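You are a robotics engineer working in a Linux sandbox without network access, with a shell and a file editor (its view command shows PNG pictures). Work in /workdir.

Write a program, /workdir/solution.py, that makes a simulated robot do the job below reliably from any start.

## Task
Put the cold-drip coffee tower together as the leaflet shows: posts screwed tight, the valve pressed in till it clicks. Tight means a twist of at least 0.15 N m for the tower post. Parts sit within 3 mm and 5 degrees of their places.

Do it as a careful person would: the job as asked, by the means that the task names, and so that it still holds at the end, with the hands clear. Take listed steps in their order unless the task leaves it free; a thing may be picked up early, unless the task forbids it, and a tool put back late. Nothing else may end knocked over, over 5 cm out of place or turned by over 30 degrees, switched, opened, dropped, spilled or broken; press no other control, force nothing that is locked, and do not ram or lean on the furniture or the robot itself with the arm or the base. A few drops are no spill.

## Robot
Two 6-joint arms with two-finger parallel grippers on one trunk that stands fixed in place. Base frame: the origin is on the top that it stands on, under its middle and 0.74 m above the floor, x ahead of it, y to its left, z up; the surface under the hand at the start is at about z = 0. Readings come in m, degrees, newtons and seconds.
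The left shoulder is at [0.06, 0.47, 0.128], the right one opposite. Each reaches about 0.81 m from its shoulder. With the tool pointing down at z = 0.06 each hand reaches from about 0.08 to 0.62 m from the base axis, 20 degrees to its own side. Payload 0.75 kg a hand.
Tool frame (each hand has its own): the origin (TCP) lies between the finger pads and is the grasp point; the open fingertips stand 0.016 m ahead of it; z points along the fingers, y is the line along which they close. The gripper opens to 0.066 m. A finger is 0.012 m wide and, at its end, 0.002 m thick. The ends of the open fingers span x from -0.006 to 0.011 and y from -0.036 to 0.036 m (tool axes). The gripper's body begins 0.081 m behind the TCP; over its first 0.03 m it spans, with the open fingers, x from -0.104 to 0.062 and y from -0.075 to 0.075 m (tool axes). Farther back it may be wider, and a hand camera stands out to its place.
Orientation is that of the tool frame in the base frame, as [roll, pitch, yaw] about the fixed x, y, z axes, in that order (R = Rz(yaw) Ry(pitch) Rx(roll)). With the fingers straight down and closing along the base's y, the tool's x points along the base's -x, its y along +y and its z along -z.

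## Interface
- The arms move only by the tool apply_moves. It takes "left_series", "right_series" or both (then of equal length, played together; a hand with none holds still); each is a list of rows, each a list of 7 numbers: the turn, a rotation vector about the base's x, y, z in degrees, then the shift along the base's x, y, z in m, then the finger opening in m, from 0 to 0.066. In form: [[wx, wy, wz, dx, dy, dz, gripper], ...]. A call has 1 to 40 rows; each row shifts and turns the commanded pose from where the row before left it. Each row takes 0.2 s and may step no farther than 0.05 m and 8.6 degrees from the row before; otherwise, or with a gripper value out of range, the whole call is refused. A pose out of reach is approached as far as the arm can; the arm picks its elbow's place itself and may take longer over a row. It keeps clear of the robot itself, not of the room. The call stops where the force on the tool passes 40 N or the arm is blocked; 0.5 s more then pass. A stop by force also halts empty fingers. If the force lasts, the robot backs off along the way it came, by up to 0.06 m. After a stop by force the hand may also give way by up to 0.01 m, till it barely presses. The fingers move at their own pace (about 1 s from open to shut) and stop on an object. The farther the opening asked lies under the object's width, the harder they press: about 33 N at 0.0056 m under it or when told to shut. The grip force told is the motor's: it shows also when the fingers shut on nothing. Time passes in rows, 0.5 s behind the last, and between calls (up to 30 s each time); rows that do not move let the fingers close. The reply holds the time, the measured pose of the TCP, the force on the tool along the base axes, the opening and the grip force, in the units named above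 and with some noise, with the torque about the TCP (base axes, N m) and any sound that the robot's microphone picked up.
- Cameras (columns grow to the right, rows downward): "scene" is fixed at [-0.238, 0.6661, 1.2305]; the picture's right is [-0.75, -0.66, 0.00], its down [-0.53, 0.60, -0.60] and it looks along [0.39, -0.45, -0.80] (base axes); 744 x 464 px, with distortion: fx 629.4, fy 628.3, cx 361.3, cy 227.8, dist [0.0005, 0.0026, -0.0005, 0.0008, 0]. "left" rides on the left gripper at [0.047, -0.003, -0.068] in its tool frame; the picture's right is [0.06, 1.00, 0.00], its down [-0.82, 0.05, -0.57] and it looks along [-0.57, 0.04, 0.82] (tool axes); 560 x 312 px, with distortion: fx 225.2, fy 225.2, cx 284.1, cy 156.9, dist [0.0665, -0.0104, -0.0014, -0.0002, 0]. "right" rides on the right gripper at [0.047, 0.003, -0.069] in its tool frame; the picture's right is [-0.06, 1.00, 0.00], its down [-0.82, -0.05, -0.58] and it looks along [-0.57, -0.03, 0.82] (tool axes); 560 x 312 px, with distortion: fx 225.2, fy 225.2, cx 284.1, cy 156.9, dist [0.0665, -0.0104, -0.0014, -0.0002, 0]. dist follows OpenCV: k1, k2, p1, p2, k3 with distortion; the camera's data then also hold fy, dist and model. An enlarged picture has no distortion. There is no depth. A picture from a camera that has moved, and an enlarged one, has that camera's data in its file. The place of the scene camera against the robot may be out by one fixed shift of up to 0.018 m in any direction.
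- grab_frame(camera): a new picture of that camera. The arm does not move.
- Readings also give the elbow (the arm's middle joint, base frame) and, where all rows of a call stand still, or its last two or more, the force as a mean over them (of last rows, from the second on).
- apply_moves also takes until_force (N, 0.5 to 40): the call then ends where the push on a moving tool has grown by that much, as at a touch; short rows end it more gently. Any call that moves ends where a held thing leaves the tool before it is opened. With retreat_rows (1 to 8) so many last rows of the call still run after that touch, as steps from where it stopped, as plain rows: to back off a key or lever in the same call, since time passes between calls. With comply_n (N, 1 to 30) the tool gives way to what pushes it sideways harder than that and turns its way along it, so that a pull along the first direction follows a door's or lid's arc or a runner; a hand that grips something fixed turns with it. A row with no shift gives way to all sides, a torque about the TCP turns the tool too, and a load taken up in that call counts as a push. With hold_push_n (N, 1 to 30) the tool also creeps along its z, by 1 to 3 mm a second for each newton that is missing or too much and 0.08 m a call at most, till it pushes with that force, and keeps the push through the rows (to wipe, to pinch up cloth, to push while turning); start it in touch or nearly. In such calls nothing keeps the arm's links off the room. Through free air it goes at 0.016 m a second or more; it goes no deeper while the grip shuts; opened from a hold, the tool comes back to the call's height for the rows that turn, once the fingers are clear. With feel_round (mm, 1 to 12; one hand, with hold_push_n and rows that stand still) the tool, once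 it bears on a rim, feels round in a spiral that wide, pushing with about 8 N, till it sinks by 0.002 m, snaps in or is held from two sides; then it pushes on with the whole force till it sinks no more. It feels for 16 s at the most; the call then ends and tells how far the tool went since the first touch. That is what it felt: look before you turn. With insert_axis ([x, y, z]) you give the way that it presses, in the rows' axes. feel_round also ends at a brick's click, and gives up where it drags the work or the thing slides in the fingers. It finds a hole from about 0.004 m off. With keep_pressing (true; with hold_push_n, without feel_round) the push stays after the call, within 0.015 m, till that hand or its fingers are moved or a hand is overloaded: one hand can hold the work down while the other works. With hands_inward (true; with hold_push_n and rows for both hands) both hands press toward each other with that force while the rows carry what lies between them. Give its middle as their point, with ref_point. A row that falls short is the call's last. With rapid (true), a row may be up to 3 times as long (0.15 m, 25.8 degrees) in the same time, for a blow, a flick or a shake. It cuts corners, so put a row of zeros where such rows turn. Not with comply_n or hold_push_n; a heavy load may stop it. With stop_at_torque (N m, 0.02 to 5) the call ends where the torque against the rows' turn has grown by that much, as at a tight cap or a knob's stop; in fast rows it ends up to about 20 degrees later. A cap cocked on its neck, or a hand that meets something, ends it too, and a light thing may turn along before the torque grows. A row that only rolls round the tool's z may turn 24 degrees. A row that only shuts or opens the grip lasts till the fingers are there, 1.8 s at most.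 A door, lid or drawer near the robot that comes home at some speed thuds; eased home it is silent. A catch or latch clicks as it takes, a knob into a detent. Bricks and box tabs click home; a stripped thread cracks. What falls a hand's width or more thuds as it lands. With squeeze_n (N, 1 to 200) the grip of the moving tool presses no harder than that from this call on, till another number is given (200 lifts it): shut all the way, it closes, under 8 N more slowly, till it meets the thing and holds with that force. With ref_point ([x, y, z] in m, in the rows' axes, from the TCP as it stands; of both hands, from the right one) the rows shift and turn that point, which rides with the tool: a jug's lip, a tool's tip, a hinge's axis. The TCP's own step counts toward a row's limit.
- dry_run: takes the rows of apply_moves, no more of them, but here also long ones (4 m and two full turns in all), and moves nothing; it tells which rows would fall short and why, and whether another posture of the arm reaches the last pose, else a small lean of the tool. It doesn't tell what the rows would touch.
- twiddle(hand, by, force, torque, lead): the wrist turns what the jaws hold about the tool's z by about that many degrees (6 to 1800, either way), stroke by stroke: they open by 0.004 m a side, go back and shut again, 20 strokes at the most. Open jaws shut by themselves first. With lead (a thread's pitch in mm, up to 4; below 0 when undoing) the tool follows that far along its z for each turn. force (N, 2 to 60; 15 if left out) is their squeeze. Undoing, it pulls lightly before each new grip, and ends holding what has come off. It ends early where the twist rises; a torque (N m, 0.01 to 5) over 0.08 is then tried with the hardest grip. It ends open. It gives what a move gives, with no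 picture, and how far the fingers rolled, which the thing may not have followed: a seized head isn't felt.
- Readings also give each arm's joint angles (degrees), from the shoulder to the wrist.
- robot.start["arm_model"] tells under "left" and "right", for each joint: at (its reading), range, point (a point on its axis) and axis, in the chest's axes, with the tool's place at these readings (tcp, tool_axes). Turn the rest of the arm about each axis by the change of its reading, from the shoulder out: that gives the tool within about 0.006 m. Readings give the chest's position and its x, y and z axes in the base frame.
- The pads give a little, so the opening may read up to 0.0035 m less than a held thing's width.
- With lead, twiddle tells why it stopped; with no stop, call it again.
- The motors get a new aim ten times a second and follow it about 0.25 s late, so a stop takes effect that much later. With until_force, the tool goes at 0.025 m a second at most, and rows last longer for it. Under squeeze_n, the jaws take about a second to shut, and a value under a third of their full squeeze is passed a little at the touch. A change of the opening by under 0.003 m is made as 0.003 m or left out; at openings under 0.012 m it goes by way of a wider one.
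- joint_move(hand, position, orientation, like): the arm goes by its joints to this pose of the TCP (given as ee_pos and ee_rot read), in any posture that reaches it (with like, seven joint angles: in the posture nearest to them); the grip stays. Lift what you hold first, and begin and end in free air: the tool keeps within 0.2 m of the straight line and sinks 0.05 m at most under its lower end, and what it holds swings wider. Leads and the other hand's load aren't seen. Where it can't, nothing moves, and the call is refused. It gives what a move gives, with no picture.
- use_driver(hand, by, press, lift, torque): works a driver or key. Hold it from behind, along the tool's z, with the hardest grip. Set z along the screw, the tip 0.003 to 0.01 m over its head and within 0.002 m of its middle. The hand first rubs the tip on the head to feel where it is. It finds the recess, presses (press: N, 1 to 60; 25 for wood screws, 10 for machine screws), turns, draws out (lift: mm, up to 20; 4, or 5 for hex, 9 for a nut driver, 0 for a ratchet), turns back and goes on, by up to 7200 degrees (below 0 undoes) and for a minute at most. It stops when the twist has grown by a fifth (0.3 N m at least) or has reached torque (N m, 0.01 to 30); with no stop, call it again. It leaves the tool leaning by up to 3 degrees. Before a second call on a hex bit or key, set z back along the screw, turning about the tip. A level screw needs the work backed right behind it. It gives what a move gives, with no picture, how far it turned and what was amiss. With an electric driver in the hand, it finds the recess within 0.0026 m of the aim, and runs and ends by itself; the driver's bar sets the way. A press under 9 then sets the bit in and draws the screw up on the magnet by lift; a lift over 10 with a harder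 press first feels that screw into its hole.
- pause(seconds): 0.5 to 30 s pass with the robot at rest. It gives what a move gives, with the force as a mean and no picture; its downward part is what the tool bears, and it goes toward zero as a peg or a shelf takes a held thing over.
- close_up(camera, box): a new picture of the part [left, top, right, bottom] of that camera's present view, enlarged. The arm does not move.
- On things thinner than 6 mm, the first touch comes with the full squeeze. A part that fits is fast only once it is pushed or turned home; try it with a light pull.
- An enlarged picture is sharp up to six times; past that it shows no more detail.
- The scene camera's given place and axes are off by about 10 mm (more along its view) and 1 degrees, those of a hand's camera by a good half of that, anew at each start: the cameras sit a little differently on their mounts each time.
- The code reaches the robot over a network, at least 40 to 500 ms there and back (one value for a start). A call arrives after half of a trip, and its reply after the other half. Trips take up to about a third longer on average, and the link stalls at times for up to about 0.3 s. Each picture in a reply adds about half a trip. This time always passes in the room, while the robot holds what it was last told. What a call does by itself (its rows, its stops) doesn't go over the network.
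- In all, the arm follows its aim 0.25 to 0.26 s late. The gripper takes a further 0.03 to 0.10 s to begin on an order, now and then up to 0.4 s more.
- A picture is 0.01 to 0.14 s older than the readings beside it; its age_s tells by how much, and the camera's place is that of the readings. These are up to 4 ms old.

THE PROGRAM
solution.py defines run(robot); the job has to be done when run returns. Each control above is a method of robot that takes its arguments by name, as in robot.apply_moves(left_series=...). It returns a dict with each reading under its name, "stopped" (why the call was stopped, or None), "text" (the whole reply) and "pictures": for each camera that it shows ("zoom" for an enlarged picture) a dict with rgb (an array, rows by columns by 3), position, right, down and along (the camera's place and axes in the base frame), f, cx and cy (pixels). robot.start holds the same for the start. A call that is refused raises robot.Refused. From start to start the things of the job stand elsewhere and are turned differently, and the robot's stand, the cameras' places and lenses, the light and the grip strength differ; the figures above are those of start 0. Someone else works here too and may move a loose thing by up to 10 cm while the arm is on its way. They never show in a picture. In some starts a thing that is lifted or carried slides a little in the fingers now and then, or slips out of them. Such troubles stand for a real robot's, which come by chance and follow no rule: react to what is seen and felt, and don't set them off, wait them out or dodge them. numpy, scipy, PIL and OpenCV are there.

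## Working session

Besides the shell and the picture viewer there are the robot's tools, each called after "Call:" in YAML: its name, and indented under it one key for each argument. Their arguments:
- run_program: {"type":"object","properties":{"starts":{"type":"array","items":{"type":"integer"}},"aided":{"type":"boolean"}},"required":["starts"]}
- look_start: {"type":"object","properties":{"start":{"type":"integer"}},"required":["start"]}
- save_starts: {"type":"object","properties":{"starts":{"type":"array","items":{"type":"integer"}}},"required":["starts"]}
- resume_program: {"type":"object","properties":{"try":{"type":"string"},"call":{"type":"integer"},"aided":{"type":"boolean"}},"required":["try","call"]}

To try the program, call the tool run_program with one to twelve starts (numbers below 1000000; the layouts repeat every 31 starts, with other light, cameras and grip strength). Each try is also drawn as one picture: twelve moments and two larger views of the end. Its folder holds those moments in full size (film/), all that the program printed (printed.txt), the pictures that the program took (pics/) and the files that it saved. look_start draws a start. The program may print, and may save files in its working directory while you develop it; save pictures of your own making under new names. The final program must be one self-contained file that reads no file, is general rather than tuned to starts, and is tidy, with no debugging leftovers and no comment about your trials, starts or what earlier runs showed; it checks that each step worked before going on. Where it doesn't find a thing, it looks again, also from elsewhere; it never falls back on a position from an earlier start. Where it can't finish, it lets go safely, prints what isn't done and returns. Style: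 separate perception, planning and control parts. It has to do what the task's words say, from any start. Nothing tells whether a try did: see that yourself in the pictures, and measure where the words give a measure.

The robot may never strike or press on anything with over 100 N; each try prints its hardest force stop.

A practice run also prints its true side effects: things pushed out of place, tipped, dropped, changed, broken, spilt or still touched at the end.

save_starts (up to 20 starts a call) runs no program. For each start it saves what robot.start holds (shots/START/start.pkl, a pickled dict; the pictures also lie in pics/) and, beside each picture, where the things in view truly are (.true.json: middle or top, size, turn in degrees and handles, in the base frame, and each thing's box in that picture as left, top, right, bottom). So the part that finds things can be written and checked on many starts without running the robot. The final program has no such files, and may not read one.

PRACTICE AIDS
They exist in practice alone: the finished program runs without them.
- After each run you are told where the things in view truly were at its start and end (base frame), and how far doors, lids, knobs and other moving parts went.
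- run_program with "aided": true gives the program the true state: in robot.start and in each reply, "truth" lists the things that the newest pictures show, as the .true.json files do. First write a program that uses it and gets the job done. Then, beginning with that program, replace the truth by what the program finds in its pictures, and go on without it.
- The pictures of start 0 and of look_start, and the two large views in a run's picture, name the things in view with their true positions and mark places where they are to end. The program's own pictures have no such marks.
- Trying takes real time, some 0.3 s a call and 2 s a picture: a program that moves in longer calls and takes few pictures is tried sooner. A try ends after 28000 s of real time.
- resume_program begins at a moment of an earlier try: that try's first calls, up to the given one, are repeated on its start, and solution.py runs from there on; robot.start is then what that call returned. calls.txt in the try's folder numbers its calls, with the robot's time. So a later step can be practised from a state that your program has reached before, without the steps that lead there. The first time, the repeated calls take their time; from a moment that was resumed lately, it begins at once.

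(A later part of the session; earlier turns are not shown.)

```bash
cd /workdir && ls && wc -l src/* dev/* && cat src/00_head.py src/10_solids.py
```

```text
dev
pics
runs
shots
solution.py
src
start0
tmp
  108 src/00_head.py
  223 src/10_solids.py
   38 src/12_parts.py
   51 src/20_arm_model.py
  279 src/30_vision.py
  158 src/40_estimate.py
  140 src/70_control.py
   16 dev/e1.py
   31 dev/e2.py
   39 dev/e3.py
   17 dev/e4.py
   34 dev/e5.py
   22 dev/env.py
  139 dev/geo0.py
   94 dev/lib0.py
   41 dev/s1.py
   16 dev/sheet.py
 1446 total
"""Builds the cold-drip coffee tower with two arms.

The file has five parts:
  MODELS      the shapes of the parts and of the robot, and the arm's kinematics
  PERCEPTION  finds and follows the parts in pictures, and calibrates arms and cameras on them
  PLANNING    chooses hands, grasps, viewpoints and paths
  CONTROL     drives the soft arms to where they are wanted
  TASK        the leaflet's steps, each one checked and tried again where it failed

Lengths are in metres and angles in radians; shapes are written down in millimetres.
A pose is a 4 x 4 matrix. A nudge is a small shift and turn of a pose about its own origin.
"""
import itertools
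from dataclasses import dataclass, field

import cv2
import numpy as np
from scipy import linalg, ndimage
from scipy.spatial import ConvexHull
from scipy.spatial.transform import Rotation

MM = 0.001
DEG = np.pi / 180
X, Y, Z = range(3)
UP = np.array([0.0, 0.0, 1.0])
HANDS = ("left", "right")


class Trouble(Exception):
    """Something did not go as planned; the step may be tried again."""


# ======================================================================================
# MODELS
# ======================================================================================

def shift(x=0.0, y=0.0, z=0.0):
    """The pose (or stack of poses) of a pure shift."""
    pose = np.zeros(np.broadcast(x, y, z).shape + (4, 4)) + np.eye(4)
    pose[..., 0, 3], pose[..., 1, 3], pose[..., 2, 3] = x, y, z
    return pose


def turn(axis, angle):
    """The pose (or stack of poses) of a pure turn about X, Y or Z."""
    i, j = (axis + 1) % 3, (axis + 2) % 3
    pose = np.zeros(np.shape(angle) + (4, 4)) + np.eye(4)
    pose[..., i, i] = pose[..., j, j] = np.cos(angle)
    pose[..., j, i] = np.sin(angle)
    pose[..., i, j] = -np.sin(angle)
    return pose


def frame(rotation, position):
    pose = np.eye(4)
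    pose[:3, :3], pose[:3, 3] = rotation, position
    return pose


def inverse(pose):
    result = np.zeros_like(pose)
    result[..., :3, :3] = np.swapaxes(pose[..., :3, :3], -1, -2)
    result[..., :3, 3:] = -result[..., :3, :3] @ pose[..., :3, 3:]
    result[..., 3, 3] = 1
    return result


def carry(pose, points):
    """Points, given in a pose's axes, in the axes that the pose is given in."""
    return points @ np.swapaxes(pose[..., :3, :3], -1, -2) + pose[..., None, :3, 3]


def nudged(pose, nudge):
    spin = cv2.Rodrigues(np.array(nudge[3:], float))[0]
    return frame(spin @ pose[:3, :3], pose[:3, 3] + nudge[:3])


def nudge_between(start, end, axis_only=False):
    """The nudge from one pose to another; with axis_only, a spin about their z is left out."""
    if axis_only:
        normal = cross_matrix(start[:3, Z]) @ end[:3, Z]
        spin = unit(normal) * np.arctan2(length(normal), start[:3, Z] @ end[:3, Z])
    else:
        spin = cv2.Rodrigues(end[:3, :3] @ start[:3, :3].T)[0].ravel()
    return np.concatenate([end[:3, 3] - start[:3, 3], spin])


def cross_matrix(v):
    return np.array([[0, -v[2], v[1]], [v[2], 0, -v[0]], [-v[1], v[0], 0]])


def length(vectors):
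    return np.sqrt(np.sum(np.square(vectors), axis=-1))


def unit(vectors):
    return vectors / np.maximum(length(vectors), 1e-12)[..., None]


def tilt_of(pose):
    """The angle between a pose's z and straight up."""
    return np.arccos(np.clip(pose[..., Z, Z], -1, 1))


def midpoints(count):
    return (np.arange(count) + 0.5) / count


MATERIALS = TABLE, WALNUT, BRASS, MAPLE, OAK, CLAY, SLATE, BLACK, STEEL, GLASS, PLAIN = range(11)


@dataclass
class Edges:
    """Points on the edges of a shape, as seen from some place."""
    points: np.ndarray
    tangents: np.ndarray
    normals: np.ndarray     # point out of the material
    outline: np.ndarray     # true where the shape ends in the picture, false on its creases

    def __len__(self):
        return len(self.points)

    def only(self, keep):
        return Edges(self.points[keep], self.tangents[keep], self.normals[keep], self.outline[keep])

    @staticmethod
    def joined(pieces):
        pieces = [Edges(*np.zeros((3, 0, 3)), np.zeros(0, bool))] + pieces
        return Edges(*(np.concatenate(column) for column in zip(*(vars(p).values() for p in pieces))))


class Lathe:
    """A turned solid. Its profile runs (radius, height) from the bottom round the outside.

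    A third number in a profile point changes the material from there on.
    """

    def __init__(self, material, profile, at=(0, 0), painted=False):
        self.profile = np.array([point[:2] for point in profile], float) * MM
        self.materials = []
        for point in profile[:-1]:
            material = point[2] if len(point) > 2 else material
            self.materials.append(material)
        self.at = np.array([*at, 0.0]) * MM
        self.painted = painted
        self.clear = material == GLASS
        self.steps = np.diff(self.profile, axis=0)
        self.faces = unit(self.steps[:, ::-1] * [1, -1])
        low, high = self.profile[:, 1].min(), self.profile[:, 1].max()
        self.centre = self.at + UP * (low + high) / 2
        self.radius = length(self.profile - [0, (low + high) / 2]).max()

    def edges(self, eye, spacing):
        eye = eye - self.at
        pieces = [self._rim(i, eye, spacing) for i in range(len(self.profile)) if self.profile[i, 0] > 0]
        pieces += [flank for i in range(len(self.steps)) for flank in self._flanks(i, eye, spacing)]
        edges = Edges.joined(pieces)
        edges.points += self.at
        return edges

    def _rim(self, i, eye, spacing):
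        radius, height = self.profile[i]
        before, after = max(i - 1, 0), min(i, len(self.steps) - 1)
        angles = 2 * np.pi * midpoints(max(12, int(2 * np.pi * radius / spacing)))
        out = np.stack([np.cos(angles), np.sin(angles), 0 * angles], axis=1)
        points = radius * out + height * UP
        sides = [self.faces[k, 0] * out + self.faces[k, 1] * UP for k in (before, after)]
        facing = [np.sum(side * (eye - points), axis=1) > 0 for side in sides]
        outline = facing[0] != facing[1]
        sharp = self.faces[before] @ self.faces[after] < 0.55
        marked = self.painted or self.materials[before] != self.materials[after]
        keep = outline | ((sharp or marked) & (facing[0] | self.clear))
        return Edges(points, np.cross(UP, out), unit(sides[0] + sides[1]), outline).only(keep)

    def _flanks(self, i, eye, spacing):
        (radius, height), (outward, upward) = self.profile[i], self.faces[i]
        if outward < 0.2 and not (self.clear and outward < -0.2):
            return
        cosine = (radius - upward / outward * (eye[Z] - height)) / max(length(eye[:2]), 1e-9)
        count = round(length(self.steps[i]) / spacing)
        if abs(cosine) >= 1 or count == 0:
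            return
        along = self.profile[i] + midpoints(count)[:, None] * self.steps[i]
        for side in (1, -1):
            angle = np.arctan2(eye[Y], eye[X]) + side * np.arccos(cosine)
            plane = np.array([[np.cos(angle), np.sin(angle), 0], UP])
            yield Edges(along @ plane, np.tile(unit(self.steps[i]) @ plane, (count, 1)),
                        np.tile(self.faces[i] @ plane, (count, 1)), np.full(count, outward > 0))

    def hit(self, origins, rays):
        """How far along each ray the surface is met first, and the material there."""
        o, d = (origins - self.at).T[:, :, None], rays.T[:, :, None]
        (r0, z0), (dr, dz) = self.profile[:-1].T, self.steps.T
        flat = np.abs(dz) < 1e-9
        with np.errstate(all="ignore"):
            slope = np.where(flat, 0, dr / dz)
            radius, growth = r0 + slope * (o[Z] - z0), slope * d[Z]
            a = d[X] ** 2 + d[Y] ** 2 - growth ** 2
            b = o[X] * d[X] + o[Y] * d[Y] - radius * growth
            root = np.sqrt(b * b - a * (o[X] ** 2 + o[Y] ** 2 - radius ** 2))
            reach = np.where(flat, (z0 - o[Z]) / d[Z], np.stack([(-b - root) / a, (-b + root) / a]))
            share = np.where(flat, (np.hypot(o[X] + reach * d[X], o[Y] + reach * d[Y]) - r0) / dr,
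                             (o[Z] + reach * d[Z] - z0) / dz)
            reach = np.where((reach > 0) & (share >= 0) & (share <= 1), reach, np.inf).min(axis=0)
        return reach.min(axis=1), np.take(self.materials, reach.argmin(axis=1))

    def distance(self, points):
        """The distance of each point from the surface, below zero inside."""
        points = points - self.at
        r = np.hypot(points[:, :1], points[:, 1:2]) - self.profile[:-1, 0]
        z = points[:, 2:] - self.profile[:-1, 1]
        dr, dz = self.steps.T
        share = np.clip((r * dr + z * dz) / (dr * dr + dz * dz), 0, 1)
        gap = np.hypot(r - share * dr, z - share * dz).min(axis=1)
        crossings = ((z < 0) != (z < dz)) & ((r * dz - z * dr) * dz < 0)
        return np.where(crossings.sum(axis=1) % 2, -gap, gap)

    def skin(self, spacing):
        """Points spread over the surface."""
        rings = []
        for start, step in zip(self.profile, self.steps):
            for radius, height in np.linspace(start, start + step, int(length(step) / spacing) + 1, False):
                angles = 2 * np.pi * midpoints(int(2 * np.pi * radius / spacing) + 3)
                rings.append(np.stack([radius * np.cos(angles), radius * np.sin(angles), height + 0 * angles], 1))
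        return np.vstack(rings) + self.at


class Hull:
    """A convex solid round the given corners. Edges count only up to `rounded` from a corner."""

    def __init__(self, material, corners, rounded=0.0, painted=False):
        self.corners = np.array(corners, float) * MM
        self.material, self.rounded, self.painted, self.clear = material, rounded * MM, painted, False
        hull = ConvexHull(self.corners)
        self.planes = np.unique(hull.equations.round(7), axis=0)
        self.creases = []
        for a, neighbours in enumerate(hull.neighbors):
            for k, b in enumerate(neighbours):
                sides = hull.equations[[a, b], :3]
                if a < b and sides[0] @ sides[1] < 0.999:
                    self.creases.append((*self.corners[np.delete(hull.simplices[a], k)], sides))
        self.centre = (self.corners.min(axis=0) + self.corners.max(axis=0)) / 2
        self.radius = length(self.corners - self.centre).max()

    def edges(self, eye, spacing):
        pieces = []
        for start, end, sides in self.creases:
            facing = sides @ (eye - start) > 0
            span = length(end - start) - 2 * self.rounded
            count = round(span / spacing)
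            if count > 0 and (facing.sum() == 1 or (facing.all() and sides[0] @ sides[1] < 0.55)):
                tangent = unit(end - start)
                points = start + (self.rounded + span * midpoints(count))[:, None] * tangent
                pieces.append(Edges(points, np.tile(tangent, (count, 1)), np.tile(unit(sides.sum(axis=0)), (count, 1)),
                                    np.full(count, not facing.all())))
        return Edges.joined(pieces)

    def hit(self, origins, rays):
        height = origins @ self.planes[:, :3].T + self.planes[:, 3]
        rate = rays @ self.planes[:, :3].T
        rate[rate == 0] = 1e-15
        reach = -height / rate
        enter = np.where(rate < 0, reach, 0).max(axis=1).clip(0)
        leave = np.where(rate > 0, reach, np.inf).min(axis=1)
        return np.where(enter < leave, enter, np.inf), np.full(len(rays), self.material)

    def distance(self, points):
        return (points @ self.planes[:, :3].T + self.planes[:, 3]).max(axis=1)

    def skin(self, spacing):
        return np.vstack([np.linspace(start, end, int(length(end - start) / spacing) + 2)
                          for start, end, _ in self.creases])


def prism(material, outline, heights, **options):
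    return Hull(material, [(x, y, z) for x, y in outline for z in heights], **options)


def box(material, xs, ys, zs, **options):
    return prism(material, list(itertools.product(xs, ys)), zs, **options)


def spot(material, radius, height, at=(0, 0)):
    """A round patch painted on a level face: an inlay, or the mouth of a hole."""
    return Lathe(material, [(radius, height), (0, height)], at, painted=True)


class Shape:
    """A rigid thing made of solids. Its origin is on its underside; round shapes turn about z."""

    def __init__(self, name, solids):
        self.name, self.solids = name, solids
        self.bulk = [solid for solid in solids if not solid.painted]
        self.round = len(solids) == 1 and isinstance(solids[0], Lathe)
        self.clear = solids[0].clear
        self.skin = np.vstack([solid.skin(max(7 * MM, solid.radius / 10)) for solid in self.bulk])
        self.centre = (self.skin.min(axis=0) + self.skin.max(axis=0)) / 2 * ([0, 0, 1] if self.round else 1)
        self.radius = length(self.skin - self.centre).max()
        self.height = self.skin[:, Z].max()

    def edges(self, eye, spacing):
        """The edges that the shape itself does not hide from the eye."""
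        pieces = []
        for solid in self.solids:
            edges = solid.edges(eye, spacing)
            for other in self.bulk:
                if other is not solid and not solid.painted:
                    edges = edges.only(other.distance(edges.points) > 0.1 * MM)
            pieces.append(edges)
        edges = Edges.joined(pieces)
        lifted = edges.points + 0.3 * MM * edges.normals
        return edges if self.clear else edges.only(self.hit(lifted, eye - lifted)[0] > 1)

    def hit(self, origins, rays):
        origins = np.broadcast_to(origins, rays.shape)
        reach, materials = np.full(len(rays), np.inf), np.full(len(rays), -1)
        directions = unit(rays)
        for solid in self.solids:
            offset = solid.centre - origins
            ahead = np.maximum(np.sum(offset * directions, axis=1), 0)
            near = np.flatnonzero(np.sum(offset * offset, axis=1) - ahead ** 2 <= solid.radius ** 2)
            if len(near):
                found, material = solid.hit(origins[near], rays[near])
                first = found < reach[near]
                reach[near[first]], materials[near[first]] = found[first], material[first]
        return reach, materials

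    def distance(self, points):
        return np.min([solid.distance(points) for solid in self.bulk], axis=0)
```

```bash
cd /workdir && cat src/12_parts.py src/20_arm_model.py src/70_control.py
```

```text
STUDS = [(-72, 0), (72, 0), (0, 62)]


def shelf(name, wood, middle):
    body = [(sx * x, sy * y) for x, y in ((35, 28), (88, 18)) for sx in (-1, 1) for sy in (-1, 1)]
    return Shape(name, [prism(wood, body, (0, 12), rounded=5), box(wood, (-16, 16), (28, 78), (0, 12), rounded=5),
                        *middle, *(spot(PLAIN, 4.6, 12.02, at) for at in STUDS)])


def bowl(name, material, hollow):
    return Shape(name, [Lathe(material, [(0, 0), (21.3, 0), (22.8, 1.5), (22.8, 7), (29, 7), (29, 20), *hollow])])


BASE = Shape("base", [
    box(SLATE, (-95, 95), (-53, 80), (0, 24), rounded=4),
    Lathe(BRASS, [(42, 24), (45, 24), (45, 30), (42, 30), (42, 24)]),
    *(Lathe(WALNUT, [(0, 24), (11, 24), (11, 126), (4, 126, BRASS), (4, 145), (3, 146), (0, 146)], at) for at in STUDS)])
CARAFE = Shape("carafe", [Lathe(GLASS, [(0, 0), (41, 0), (41, 36), (27, 54), (27, 72), (25, 72), (25, 53),
                                        (39, 35), (39, 3), (0, 3)])])
FUNNEL = bowl("funnel", BLACK, [(4.5, 12.8), (4.5, 1), (0, 1)])
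DARK_SHELF = shelf("dark shelf", WALNUT, [spot(PLAIN, 20, 12.02)])
POST = Shape("post", [Lathe(BRASS, [(0, 0), (11, 0), (11, 14, WALNUT), (11, 88), (4, 88, BRASS), (4, 99),
                                    (3, 100), (0, 100)])])
CUP = Shape("cup", [Lathe(GLASS, [(0, 0), (17.5, 0), (19, 1.5), (19, 18), (27, 18), (27, 74), (25, 74),
                                  (25, 21.5), (17, 21.5), (17, 3), (0, 3)])])
STONE = Shape("filter stone", [Lathe(CLAY, [(0, 0), (23, 0), (23, 5), (3, 5, PLAIN), (3, 29), (6, 29, STEEL),
                                            (6, 43), (0, 43)])])
DISH = bowl("sprinkler dish", STEEL, [(0, 12)])
PALE_SHELF = shelf("pale shelf", MAPLE, [spot(BRASS, 27, 12.02), spot(PLAIN, 12.8, 12.04)])
VALVE = Shape("valve", [Lathe(BRASS, [(0, 0), (2, 0), (5, 8), (5, 12), (11.3, 12), (12.5, 13.2), (12.5, 24), (24, 24),
                                      (24, 40), (16.8, 40), (16.8, 29), (0, 29)])])
FLASK = Shape("flask", [Lathe(GLASS, [(0, 0), (14.3, 0), (15.8, 1.5), (15.8, 10), (38, 10), (38, 50), (35, 56), (27, 64),
                                      (27, 80), (25, 80), (25, 63), (33, 55), (36, 49), (36, 13), (13.5, 13),
                                      (13.5, 3), (0, 3)])])
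LID = Shape("lid", [Lathe(WALNUT, [(0, 0), (21.3, 0), (22.8, 1.5), (22.8, 8), (28, 8), (28, 13), (9, 13, BRASS),
                                   (9, 25.7), (7.7, 27), (0, 27)])])


SHOULDERS = {"left": np.array([0.06, 0.47, 0.128]), "right": np.array([0.06, -0.47, 0.128])}
UPPER_ARM, ELBOW_OFFSET, FOREARM, WRIST_TO_TCP = 0.3, 0.05955, 0.3, 0.1997
JOINT_AXES = [Z, Y, Y, X, Y, X]
WAIST, SHOULDER, ELBOW, FOREARM_ROLL, WRIST_PITCH, WRIST_ROLL = range(6)
JOINT_RANGE = np.array([[-175, 175], [-104, 70], [11.3, 178], [-175, 175], [0, 126], [-175, 175]]) * DEG
FULLY_OPEN = 0.066
FINGERTIP = 0.016


def link_poses(hand, q):
    """The poses of the six links, each with its origin on its joint, and of the tool."""
    q = np.moveaxis(q, -1, 0)
    links = [shift(*SHOULDERS[hand]) @ turn(Z, q[WAIST])]
    links.append(links[-1] @ turn(Y, q[SHOULDER]))
    links.append(links[-1] @ shift(ELBOW_OFFSET, 0, UPPER_ARM) @ turn(Y, q[ELBOW] - np.pi / 2))
    links.append(links[-1] @ shift(FOREARM) @ turn(X, q[FOREARM_ROLL]))
    links.append(links[-1] @ turn(Y, q[WRIST_PITCH]))
    links.append(links[-1] @ turn(X, q[WRIST_ROLL]))
    return links + [links[-1] @ shift(WRIST_TO_TCP) @ turn(Y, np.pi / 2)]


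def tool_pose(hand, q):
    return link_poses(hand, q)[-1]


def joints_for(hand, tool):
    """The elbow-up joint angles for a tool pose (or a stack of them); NaN where it is too far."""
    wrist = tool[..., :3, 3] - WRIST_TO_TCP * tool[..., :3, Z] - SHOULDERS[hand]
    waist = np.arctan2(wrist[..., Y], wrist[..., X])
    span, upper = length(wrist), np.hypot(UPPER_ARM, ELBOW_OFFSET)
    with np.errstate(invalid="ignore"):
        lean = np.arccos(wrist[..., Z] / span) - np.arccos((upper ** 2 + span ** 2 - FOREARM ** 2) / (2 * upper * span))
        bend = np.pi - np.arccos((upper ** 2 + FOREARM ** 2 - span ** 2) / (2 * upper * FOREARM))
    shoulder = lean - np.arctan2(ELBOW_OFFSET, UPPER_ARM)
    rest = turn(Y, np.pi / 2 - lean - bend) @ turn(Z, -waist) @ tool @ turn(Y, -np.pi / 2)
    return np.stack([waist, shoulder, lean + bend - shoulder, np.arctan2(rest[..., 1, 0], -rest[..., 2, 0]),
                     np.arccos(np.clip(rest[..., 0, 0], -1, 1)), np.arctan2(rest[..., 0, 1], rest[..., 0, 2])], -1)


def joint_twists(links, point):
    """How a point on the tool shifts and turns with each joint: a 6 x 6 matrix."""
    axes = np.array([link[:3, axis] for link, axis in zip(links, JOINT_AXES)])
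    levers = point - np.array([link[:3, 3] for link in links[:6]])
    return np.vstack([np.cross(axes, levers).T, axes.T])


def gravity_levers(links):
    """For each joint, the lever with which a weight at the gripper turns it forward."""
    return -joint_twists(links, links[-1][:3, 3] - 0.1 * links[-1][:3, Z])[Z]


# ======================================================================================
# CONTROL
# ======================================================================================

class Interrupted(Trouble):
    """The robot ended a move early."""


class Lag:
    """How far each joint stays behind its command: droop under weight, plus friction either way.

    A small Kalman filter per joint corrects both terms from every move in free air.
    """
    DROOP = np.array([0, -2.9, -0.9, 0, -9.0, 0]) * DEG
    FRICTION = np.array([0.15, 0.3, 0.36, 0.06, 0.1, 0.03]) * DEG
    LOADED_FRICTION = np.array([0, 1.45, 0, 0, 0, 0]) * DEG
    NOISE = 0.14 * DEG

    def __init__(self, hand):
        self.hand = hand
        self.correction = np.zeros((6, 2))
        self.spread = np.array([np.diag([0.4 * DEG, 0.3 * friction + 0.02 * DEG]) ** 2 for friction in self.FRICTION])

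    def at(self, q, sides):
        levers = gravity_levers(link_poses(self.hand, q))
        friction = self.FRICTION + self.LOADED_FRICTION * np.abs(levers) + self.correction[:, 1]
        return self.DROOP * levers + self.correction[:, 0] + sides * np.maximum(friction, 0)

    def learn(self, q, sides, aim, travel):
        self.spread[:, 0, 0] += (0.07 * DEG) ** 2 + (0.1 * DEG) ** 2 * min(travel / (10 * DEG), 9)
        self.spread[:, 1, 1] += (0.03 * self.FRICTION) ** 2
        weights = np.stack([np.ones(6), sides], axis=1)
        pull = np.einsum("jab,jb->ja", self.spread, weights)
        gain = pull / (np.sum(pull * weights, axis=1) + self.NOISE ** 2)[:, None]
        self.correction += gain * np.clip(aim - q - self.at(q, sides), -DEG, DEG)[:, None]
        self.spread -= gain[:, :, None] * pull[:, None, :]


class Arm:
    """Moves one arm along paths of joint readings, and works its gripper."""
    REVERSAL = 0.04 * DEG

    def __init__(self, link, hand):
        self.link, self.hand = link, hand
        self.lag = Lag(hand)
        self.sides = np.zeros(6)
        self.grip = FULLY_OPEN
        self.aim = self.q

    @property
    def q(self):
        return self.link.joints(self.hand)

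    @property
    def opening(self):
        return self.link.reading[self.hand + "_gripper_width"]

    def take_over(self):
        """Gives the arm one absolute command, so that its commanded pose is known from here on."""
        aim = self.q + self.lag.at(self.q, 0)
        tool = tool_pose(self.hand, aim)
        angles = Rotation.from_matrix(tool[:3, :3]).as_euler("xyz", degrees=True)
        self.link.call("joint_move", hand=self.hand, position=tool[:3, 3].tolist(), orientation=angles.tolist())
        self.aim, self.sides = aim, np.zeros(6)

    def follow(self, path, speed=0.18, free=True, rest=1):
        """Moves through the waypoints. A move that may touch something is not `free`."""
        q, aims = self.q, []
        path = np.vstack([q, path])
        for target in self._timed(path, speed):
            self.sides = np.clip(self.sides + (target - q) / self.REVERSAL, -1, 1)
            aims.append(target + self.lag.at(target, self.sides))
            q = target
        self.command(aims + aims[-1:] * rest)
        if free:
            self.lag.learn(self.q, self.sides, self.aim, np.abs(path[-1] - path[0])[:5].max())

        self.grip = float(np.clip(opening, 0, FULLY_OPEN))
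        self.command([self.aim] * 2)

    def command(self, aims):
        """Sends one row for each aim."""
        aims = np.clip(aims, JOINT_RANGE[:, 0] + 1.5 * DEG, JOINT_RANGE[:, 1] - 0.5 * DEG)
        tools = tool_pose(self.hand, np.vstack([self.aim, aims]))
        rows = []
        for before, after in zip(tools, tools[1:]):
            step = nudge_between(before, after) * (not np.array_equal(before, after))
            count = int(max(length(step[:3]) / 0.049, length(step[3:]) / (8.5 * DEG))) + 1
            rows += [[*(step[3:] / DEG / count).tolist(), *(step[:3] / count).tolist(), self.grip]] * count
        self.aim = aims[-1]
        for first in range(0, len(rows), 40):
            reply = self.link.call("apply_moves", **{self.hand + "_series": rows[first:first + 40]})
            if reply["stopped"] or "out of reach" in reply["text"]:
                self.aim, self.sides = self.q, np.zeros(6)
                raise Interrupted(reply["stopped"] or "a pose was out of reach")

    def _timed(self, path, speed):
        """The path cut into rows of 0.2 s, starting and ending gently."""
        fine = np.vstack([path[:1]] + [np.linspace(a, b, int(np.abs(b - a).max() / (4 * DEG)) + 2)[1:]
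                                       for a, b in zip(path, path[1:])])
        tools = tool_pose(self.hand, fine)
        steps = np.array([nudge_between(a, b) for a, b in zip(tools, tools[1:])])
        travel = np.max([length(steps[:, :3]), 0.3 * length(steps[:, 3:]),
                         0.25 * np.abs(np.diff(fine, axis=0)).max(axis=1)], axis=0)
        reached = np.concatenate([[0], np.cumsum(travel + 1e-9)])
        count = int(reached[-1] / (0.2 * speed)) + 1
        count += min(count - 1, 3)
        pace = np.minimum(np.minimum(np.arange(count), np.arange(count)[::-1]) + 1, 4)
        marks = reached[-1] * np.cumsum(pace) / pace.sum()
        return np.stack([np.interp(marks, reached, joint) for joint in fine.T], axis=1)


class Link:
    """The connection to the robot; it keeps the newest readings."""

    def __init__(self, robot):
        self.robot, self.reading = robot, robot.start

    def call(self, control, **arguments):
        try:
            reply = getattr(self.robot, control)(**arguments)
        except self.robot.Refused as refusal:
            raise Trouble(f"{control} was refused: {refusal}") from refusal
        if "clock" in reply:
            self.reading = reply
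        return reply

    def tool(self, hand):
        rotation = Rotation.from_euler("xyz", self.reading[hand + "_ee_rot"], degrees=True)
        return frame(rotation.as_matrix(), self.reading[hand + "_ee_pos"])

    def joints(self, hand):
        """The joint angles, worked out from the tool's pose, which is read more finely."""
        mirror = np.array([-1, 1, 1, -1, 1, -1]) if hand == "left" else 1
        coarse = np.delete(self.reading[hand + "_joint angles"], 2) * DEG * mirror
        fine = joints_for(hand, self.tool(hand))
        return fine if np.all(np.abs(fine - coarse) < DEG) else coarse
```

```bash
cd /workdir && cat src/30_vision.py src/40_estimate.py
```

```text
# ======================================================================================
# PERCEPTION
# ======================================================================================

# Each material's colours against the white table: weight, then mean and spread of `colour_features`.
COLOURS = {}
EDGE_CHANNEL = len(MATERIALS)
GAMMA = 2.2


def colour_features(rgb, white):
    """Redness, yellowness and brightness, on a log scale and against the table's white."""
    red, green, blue = np.moveaxis(np.log((rgb / white) ** GAMMA + 0.015), -1, 0)
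    return np.stack([red - green, (red + green) / 2 - blue, green], axis=-1)


def material_table(white):
    """For every colour (six bits a channel), how likely it is to be each material."""
    levels = np.arange(64) * 4 + 1.5
    colours = np.stack(np.meshgrid(levels, levels, levels, indexing="ij"), axis=-1).reshape(-1, 3)
    features = colour_features(colours, white).astype(np.float32)
    density = np.full((len(MATERIALS), len(colours)), 1e-9, np.float32)
    density[PLAIN] = 0.02
    for material, clusters in COLOURS.items():
        for weight, mean, spread in clusters:
            whitening = np.linalg.inv(np.array(spread, np.float32))
            misfit = np.sum(((features - np.float32(mean)) @ whitening.T) ** 2, axis=1)
            density[material] += weight * abs(np.linalg.det(whitening)) * (1 + misfit / 6) ** -4.5
    return np.ascontiguousarray((255 * density / density.sum(axis=0)).astype(np.uint8).T)


class View:
    """A picture without distortion, with the maps that shapes are matched against."""

    def __init__(self, picture):
        self.rgb, self.focal = picture["rgb"], picture["f"]
        self.centre = np.array([picture["cx"], picture["cy"]])
        self.size = np.array(self.rgb.shape[1::-1])
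        self.light = cv2.GaussianBlur(255 * (self.rgb.astype(np.float32) / 255) ** GAMMA, (0, 0), 0.7)
        self.materials = None
        self._maps = {}

    def project(self, points):
        return self.centre + self.focal * points[..., :2] / np.maximum(points[..., 2:], 1e-3)

    def rays(self, pixels):
        return np.column_stack([(pixels - self.centre) / self.focal, np.ones(len(pixels))])

    def shows(self, points):
        pixels = self.project(points)
        return (points[..., Z] > 0.02) & np.all((pixels > 3) & (pixels < self.size - 4), axis=-1)

    def level_for(self, shape, pose):
        """The coarseness at which the shape is some seventy pixels across."""
        radius = self.focal * min(shape.radius, 0.07) / max(pose[Z, 3], 0.05)
        return int(np.clip(np.log2(radius / 25), 0, 3))

    def maps(self, level):
        """Evidence for each material and for edges in each direction, framed by a border of zeros."""
        if level not in self._maps:
            size = tuple(self.size // 2 ** level)
            rgb = cv2.resize(self.rgb, size, interpolation=cv2.INTER_AREA)
            code = (rgb // 4).astype(np.int32) @ np.array([4096, 64, 1], np.int32)
            materials = self.materials[code].astype(np.float32) / 255 - 0.3
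            tone = cv2.GaussianBlur(np.sqrt(rgb.astype(np.float32) + 10) * 20, (0, 0), 0.8)
            across, down = cv2.Sobel(tone, -1, 1, 0) / 8, cv2.Sobel(tone, -1, 0, 1) / 8
            xx, xy, yy = (np.einsum("ijk,ijk->ij", a, b) for a, b in ((across, across), (across, down), (down, down)))
            strength = cv2.dilate(xx + yy, np.ones((3, 3))) + 12
            stack = np.dstack([materials, (xx - yy) / strength, 2 * xy / strength])
            stack = cv2.copyMakeBorder(cv2.GaussianBlur(stack, (0, 0), 0.7), 1, 1, 1, 1, cv2.BORDER_CONSTANT)
            self._maps[level] = (100 * stack).astype(np.int8)
        return self._maps[level]

    def cells(self, pixels, level):
        """Where pixels lie in the maps of a level, as flat indices."""
        rows, columns = self.maps(level).shape[:2]
        scale = (self.size // 2 ** level) / self.size
        column = np.clip((pixels[..., 0] + 0.5) * scale[0] + 1, 0, columns - 1).astype(np.int32)
        row = np.clip((pixels[..., 1] + 0.5) * scale[1] + 1, 0, rows - 1).astype(np.int32)
        return row * columns + column

    def evidence(self, pixels, channels, level):
        maps = self.maps(level)
        return maps.ravel()[self.cells(pixels, level) * maps.shape[2] + channels] * np.float32(0.01)

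    def edges_across(self, pixels, normals, reach):
        """The offsets and strengths of the picture's edges on short lines through the pixels."""
        offsets = np.arange(-reach - 1, reach + 1.01, 0.5)
        lines = pixels[:, None] + offsets[:, None] * normals[:, None]
        profile = 0
        for aside in (-1.4, 0, 1.4):
            spots = (lines + aside * normals[:, None, ::-1] * [-1, 1]).astype(np.float32)
            profile = profile + cv2.remap(self.light, spots[..., 0], spots[..., 1], cv2.INTER_CUBIC,
                                          borderMode=cv2.BORDER_REPLICATE) / 3
        slope = length(profile[:, 2:] - profile[:, :-2])
        before, here, after = slope[:, :-2], slope[:, 1:-1], slope[:, 2:]
        refinement = np.clip(0.25 * (before - after) / np.minimum(before - 2 * here + after, -1e-6), -0.25, 0.25)
        brightness = cv2.blur(profile.max(axis=2), (7, 1))[:, 2:-2]
        contrast = here * (150 / (brightness + 15)) ** 0.77 / GAMMA
        return offsets[2:-2] + refinement, np.where((here > before) & (here >= after), contrast, 0)


def hidden(points, blockers):
    """Which points (camera axes) lie behind one of the blockers, each a shape and its pose."""
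    result = np.zeros(len(points), bool)
    if len(points):
        middle = unit(points.mean(axis=0))
        cone = np.arccos(np.clip(unit(points) @ middle, -1, 1)).max()
        for shape, pose in blockers:
            centre = pose[:3, :3] @ shape.centre + pose[:3, 3]
            distance = length(centre)
            if distance > shape.radius:
                if np.arccos(np.clip(centre @ middle / distance, -1, 1)) > cone + np.arcsin(shape.radius / distance):
                    continue
            reach, _ = shape.hit(inverse(pose)[:3, 3], points @ pose[:3, :3])
            result |= reach < 1 - 0.7 * MM / length(points)
    return result


def visible_edges(view, shape, pose, blockers, gap):
    """Edge points about `gap` pixels apart that the camera can see, and the share that they make up."""
    depth = max(carry(pose, shape.centre[None])[0, Z], 0.05)
    edges = shape.edges(inverse(pose)[:3, 3], max(gap * depth / view.focal, shape.radius / 25))
    total = max(len(edges), 1)
    edges = edges.only(view.shows(carry(pose, edges.points)))
    edges = edges.only(~hidden(carry(pose, edges.points + 0.5 * MM * edges.normals), blockers))
    return edges, len(edges) / total


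def edge_normals(view, edges, pose):
    """The edge points' pixels, and the outward normals of the edges there."""
    pixels = view.project(carry(pose, edges.points))
    along = view.project(carry(pose, edges.points + 1e-5 * edges.tangents)) - pixels
    outward = view.project(carry(pose, edges.points + 1e-5 * edges.normals)) - pixels
    normals = unit(along[:, ::-1] * [1, -1])
    return pixels, normals * np.where(np.sum(normals * outward, axis=1) < 0, -1, 1)[:, None]


class Template:
    """What a shape should look like in a view: weighted samples of materials and edges."""
    GRID = 30

    def __init__(self, view, shape, pose, blockers):
        self.view, self.level = view, view.level_for(shape, pose)
        edges, self.share = visible_edges(view, shape, pose, blockers, 4 * 2 ** self.level)
        _, normals = edge_normals(view, edges, pose)
        weights = np.where(edges.outline, 1.0, 0.5)
        weights *= self.share / max(weights.sum(), 1)
        points, materials, amounts = self._regions(shape, pose, blockers)
        self.points = np.vstack([points, edges.points, edges.points])
        self.channels = np.concatenate([materials, np.repeat([EDGE_CHANNEL, EDGE_CHANNEL + 1], len(edges))])
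        self.weights = np.concatenate([amounts, weights * (normals[:, 0] ** 2 - normals[:, 1] ** 2),
                                       weights * 2 * normals[:, 0] * normals[:, 1]]).astype(np.float32)
        self.is_edge = self.channels >= EDGE_CHANNEL

    def _regions(self, shape, pose, blockers):
        """Samples inside the outline count for the shape; the same materials just outside, against it."""
        skin = carry(pose, shape.skin)
        outline = self.view.project(skin[skin[:, Z] > 0.02]).clip(-self.view.size, 2 * self.view.size)
        if len(outline) < 3:
            return np.zeros((0, 3)), np.zeros(0, int), np.zeros(0)
        step = max(np.sqrt(np.prod(np.ptp(outline, axis=0))) / self.GRID, 1.0)
        axes = [np.arange(low - 4 * step, high + 4 * step, step) for low, high in zip(outline.min(0), outline.max(0))]
        grid = np.stack(np.meshgrid(*axes), axis=-1)
        rays = self.view.rays(grid.reshape(-1, 2))
        reach, materials = shape.hit(inverse(pose)[:3, 3], rays @ pose[:3, :3])
        inside = np.isfinite(reach)
        if not inside.any():
            return np.zeros((0, 3)), np.zeros(0, int), np.zeros(0)
        apart, nearest = ndimage.distance_transform_edt(~inside.reshape(grid.shape[:2]), return_indices=True)
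        nearest = np.ravel_multi_index(nearest, grid.shape[:2]).ravel()
        points, materials = rays * reach[nearest, None], materials[nearest]
        counts = np.bincount(materials[inside], minlength=len(MATERIALS))
        weights = np.where(materials == PLAIN, 0, np.maximum(counts[materials], 1) ** -0.35)
        around = (apart.ravel() > 0) & (apart.ravel() < 3.1)
        weights *= inside / max(weights[inside].sum(), 1e-9) - 0.6 * around / max(weights[around].sum(), 1e-9)
        keep = np.flatnonzero((weights != 0) & self.view.shows(points))
        keep = keep[~hidden(points[keep], blockers)]
        if len(keep) > 300:
            few = np.random.default_rng(0).choice(keep, 300, replace=False)
            weights[few] *= len(keep) / 300
            keep = few
        return carry(inverse(pose), points[keep]), materials[keep], weights[keep]

    def samples(self, poses, coarser=0):
        points = carry(np.float32(poses), np.float32(self.points))
        return self.view.evidence(self.view.project(points), self.channels, self.level + coarser)

    def score(self, poses, coarser=0):
        """How well the picture bears the shape out at each pose; near 1.5 for a clear, whole view."""
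        return self.samples(poses, coarser) @ self.weights


def nudged_many(pose, nudges):
    poses = np.tile(pose, (len(nudges), 1, 1))
    poses[:, :3, :3] = Rotation.from_rotvec(nudges[:, 3:]).as_matrix() @ pose[:3, :3]
    poses[:, :3, 3] += nudges[:, :3]
    return poses


def best_pose(score, pose, spread, rounds=5, draws=500):
    """Climbs a score from a pose of the given spread, by drawing poses ever closer to the best ones."""
    random = np.random.default_rng(0)
    root = np.linalg.cholesky(spread + 1e-12 * np.eye(6))
    kept, width = np.zeros((1, 6)), 1.2
    for step in range(rounds):
        trial = kept[random.integers(len(kept), size=draws)] + width * random.standard_normal((draws, 6))
        trial[:len(kept)] = kept
        values = score(nudged_many(pose, trial @ root.T), step < rounds / 3) - 0.004 * np.sum(trial ** 2, axis=1)
        kept = trial[np.argsort(-values)[:max(4, 24 >> step)]]
        width *= 0.33 if step == 0 else 0.55
    return nudged(pose, root @ kept[0])


@dataclass
class Match:
    """A shape's fit to a view. The picture asks that `weights` times a nudge of `pose` be `pull`."""
    pose: np.ndarray
    weights: np.ndarray
    pull: np.ndarray
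    support: float      # the share of the visible edges that the picture has too
    share: float        # the share of the edges that are visible


def fit_edges(view, shape, guess, spread, pose, blockers, first_blur):
    """Settles the shape's edges on the picture's, starting at `pose` and mindful of `guess` and its spread."""
    prior = linalg.block_diag(np.linalg.inv(spread + 1e-12 * np.eye(6)), 1 / 0.35 ** 2)
    rough = max(0.6, 0.12 * MM * view.focal / pose[Z, 3])
    blurs = np.geomspace(max(first_blur, 1.5 * rough), rough, 5)
    swelling = 0.0
    for stage, blur in enumerate(blurs):
        if stage in (0, 3):
            edges, share = visible_edges(view, shape, pose, blockers, 3.5)
            if len(edges) < 12:
                return None
        points = carry(pose, edges.points)
        pixels, normals = edge_normals(view, edges, pose)
        across = np.column_stack([normals, -np.sum(normals * points[:, :2], axis=1) / points[:, Z]])
        across *= view.focal / points[:, Z:]
        slopes = np.column_stack([across, np.cross(points - pose[:3, 3], across), edges.outline])
        offsets, contrast = view.edges_across(pixels, normals, np.ceil(3 * blur + 1))
        trust = contrast ** 2 / (contrast ** 2 + (3.5 if shape.clear else 6) ** 2)
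        so_far = np.append(nudge_between(guess, pose), 0)
        step = np.append(np.zeros(6), swelling)
        for _ in range(5):
            votes = trust * np.exp(-0.5 * ((offsets - (slopes @ step)[:, None]) / blur) ** 2)
            total = votes.sum(axis=1)
            target = (votes * offsets).sum(axis=1) / (total + 1e-9)
            weight = total / (total + 0.25) / blur ** 2 * min(1, 100 / len(edges))
            information, demand = slopes.T @ (slopes * weight[:, None]), slopes.T @ (weight * target)
            step = np.linalg.solve(information + prior, demand - prior @ so_far)
        fitted_from, pose, swelling = pose, nudged(pose, step[:6]), step[6]
    importance = np.where(edges.outline, 1.0, 0.3)
    support = np.average(np.minimum(votes.max(axis=1) / 0.5, 1), weights=importance)
    coupling = information[:6, 6] / (information[6, 6] + prior[6, 6])
    information, demand = information[:6, :6] - np.outer(coupling, information[6, :6]), demand[:6] - coupling * demand[6]
    floor = np.diag(np.array([0.1 * MM, 0.1 * MM, 0.1 * MM + 0.001 * pose[Z, 3], *[0.1 * DEG] * 3]) ** 2)
    softening = np.linalg.inv(np.eye(6) + information @ floor)
    values, axes = np.linalg.eigh(softening @ information)
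    values = np.maximum(values, 1e-3)
    return Match(fitted_from, np.sqrt(values)[:, None] * axes.T, axes.T @ softening @ demand / np.sqrt(values),
                 float(support), share)


def match_shape(view, shape, guess, spread, blockers):
    """Finds the shape near a guessed pose (camera axes) of the given spread."""
    pose = guess
    scale = view.focal / max(guess[Z, 3], 0.05)
    doubt = scale * np.sqrt(max(spread[X, X], spread[Y, Y]) + shape.radius ** 2 * np.trace(spread[3:, 3:]) / 6)
    grain = 2 ** view.level_for(shape, guess)
    if doubt > 1.5 * grain:
        for width in (1, 0.3) if doubt > 6 * grain else (1,):
            template = Template(view, shape, pose, blockers if width < 1 or doubt < 6 * grain else [])
            if template.share < 0.1:
                return None
            pose = best_pose(template.score, pose, spread * width ** 2, draws=1500 if doubt > 12 * grain else 400)
    return fit_edges(view, shape, guess, spread, pose, blockers, min(doubt, 1.7 * grain))


@dataclass(eq=False)
class Unknown:
    """Some numbers that are believed to be near zero, within `doubt`."""
    doubt: np.ndarray
    value: np.ndarray
    index: np.ndarray


def moved_to(slopes, lever):
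    """Slopes of a nudge, restated for an origin that lies `lever` away."""
    moved = slopes.copy()
    moved[:3] -= cross_matrix(lever) @ slopes[3:]
    return moved


class Place:
    """A pose, given against a parent place up to an unknown nudge."""

    def __init__(self, parent, nominal, unknown=None):
        self.parent, self.nominal, self.unknown = parent, nominal, unknown

    @property
    def local(self):
        return nudged(self.nominal, self.unknown.value) if self.unknown else self.nominal

    def locate(self, known):
        """The pose in the base frame, the slopes of its nudge, and the unknowns' indices that these are for."""
        if self not in known:
            known[self] = self._locate(known)
        return known[self]

    def _locate(self, known):
        parent, slopes, index = (np.eye(4), np.zeros((6, 0)), np.zeros(0, int))
        if self.parent:
            parent, slopes, index = self.parent.locate(known)
        pose = parent @ self.local
        slopes = moved_to(slopes, pose[:3, 3] - parent[:3, 3])
        if self.unknown:
            slopes = np.hstack([slopes, np.kron(np.eye(2), parent[:3, :3])])
            index = np.concatenate([index, self.unknown.index])
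        return pose, slopes, index

    @property
    def pose(self):
        return self.locate({})[0]


class Flaws:
    """How an arm's joints truly stand against their readings: an offset each, and sag under weight."""
    DOUBT = np.array([1.5] * 6 + [1.0, 1.0, 3.0]) * DEG
    SAGGING = [SHOULDER, ELBOW, WRIST_PITCH]

    def __init__(self, hand, unknown):
        self.hand, self.unknown = hand, unknown

    def pattern(self, q):
        levers = np.diag(gravity_levers(link_poses(self.hand, q)))
        return np.hstack([np.eye(6), levers[:, self.SAGGING]])

    def error(self, q):
        return self.pattern(q) @ self.unknown.value


class Stance(Place):
    """The tool's true place at one reading of the joints; its own nudge is what the flaws don't explain."""
    DOUBT = np.array([0.4 * MM] * 3 + [0.12 * DEG] * 3)

    def __init__(self, flaws, q, unknown):
        super().__init__(None, None, unknown)
        self.flaws, self.q, self.pattern = flaws, q, flaws.pattern(q)

    def links(self):
        return link_poses(self.flaws.hand, self.q + self.pattern @ self.flaws.unknown.value)

    def _locate(self, known):
        links = self.links()
        slopes = np.hstack([joint_twists(links, links[-1][:3, 3]) @ self.pattern, np.eye(6)])
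        return nudged(links[-1], self.unknown.value), slopes, np.append(self.flaws.unknown.index, self.unknown.index)


def relate(viewer, place, known):
    """One place in another's axes: the pose, the slopes of its nudge, and their unknowns' indices."""
    viewer_pose, viewer_slopes, viewer_index = viewer.locate(known)
    pose, slopes, index = place.locate(known)
    slopes = np.hstack([slopes, -moved_to(viewer_slopes, pose[:3, 3] - viewer_pose[:3, 3])])
    index, column = np.unique(np.concatenate([index, viewer_index]), return_inverse=True)
    slopes = np.kron(np.eye(2), viewer_pose[:3, :3].T) @ slopes @ np.eye(len(index))[column]
    return inverse(viewer_pose) @ pose, slopes, index


@dataclass(eq=False)
class Sighting:
    camera: Place
    place: Place
    match: Match
    round: bool
    misfit: float = 0.0


class Estimate:
    """The least-squares account of all sightings: where things are, and how arms and cameras err."""

    def __init__(self):
        self.unknowns, self.sightings = [], []
        self.covariance = np.zeros((0, 0))

    def unknown(self, doubt):
        doubt = np.array(doubt, float)
        self.unknowns.append(Unknown(doubt, 0 * doubt, len(self.covariance) + np.arange(len(doubt))))
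        self.covariance = linalg.block_diag(self.covariance, np.diag(doubt ** 2))
        return self.unknowns[-1]

    def expect(self, viewer, place):
        """One place's pose in another's axes, and the spread of that."""
        pose, slopes, index = relate(viewer, place, {})
        return pose, slopes @ self.covariance[np.ix_(index, index)] @ slopes.T

    def _residual(self, sighting, known):
        pose, slopes, index = relate(sighting.camera, sighting.place, known)
        match = sighting.match
        residual = match.weights @ nudge_between(match.pose, pose, sighting.round) - match.pull
        return residual, match.weights @ slopes, index

    def add(self, sighting, limit):
        """Takes a sighting in at once, unless it goes against what is known by more than the limit."""
        residual, slopes, index = self._residual(sighting, {})
        shared = self.covariance[:, index] @ slopes.T
        expected = np.linalg.inv(slopes @ shared[index] + np.eye(6))
        sighting.misfit = residual @ expected @ residual
        if sighting.misfit > limit:
            return False
        self.sightings.append(sighting)
        self.covariance -= shared @ expected @ shared.T
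        self._step(-shared @ expected @ residual)
        return True

    def _step(self, step):
        for unknown in self.unknowns:
            unknown.value = unknown.value + step[unknown.index]

    def solve(self, rounds=2):
        """Weighs all sightings anew, giving less weight to those that disagree with the rest."""
        doubt = np.concatenate([unknown.doubt for unknown in self.unknowns])
        for _ in range(rounds):
            information = np.diag(doubt ** -2.0)
            demand = -np.concatenate([unknown.value for unknown in self.unknowns]) / doubt ** 2
            known = {}
            for sighting in self.sightings:
                residual, slopes, index = self._residual(sighting, known)
                sighting.misfit = residual @ residual
                weighted = slopes.T / (1 + (sighting.misfit / 20) ** 2)
                information[np.ix_(index, index)] += weighted @ slopes
                demand[index] -= weighted @ residual
            scale = np.outer(doubt, doubt)
            self.covariance = np.linalg.inv(information * scale) * scale
            self._step(self.covariance @ demand)
```

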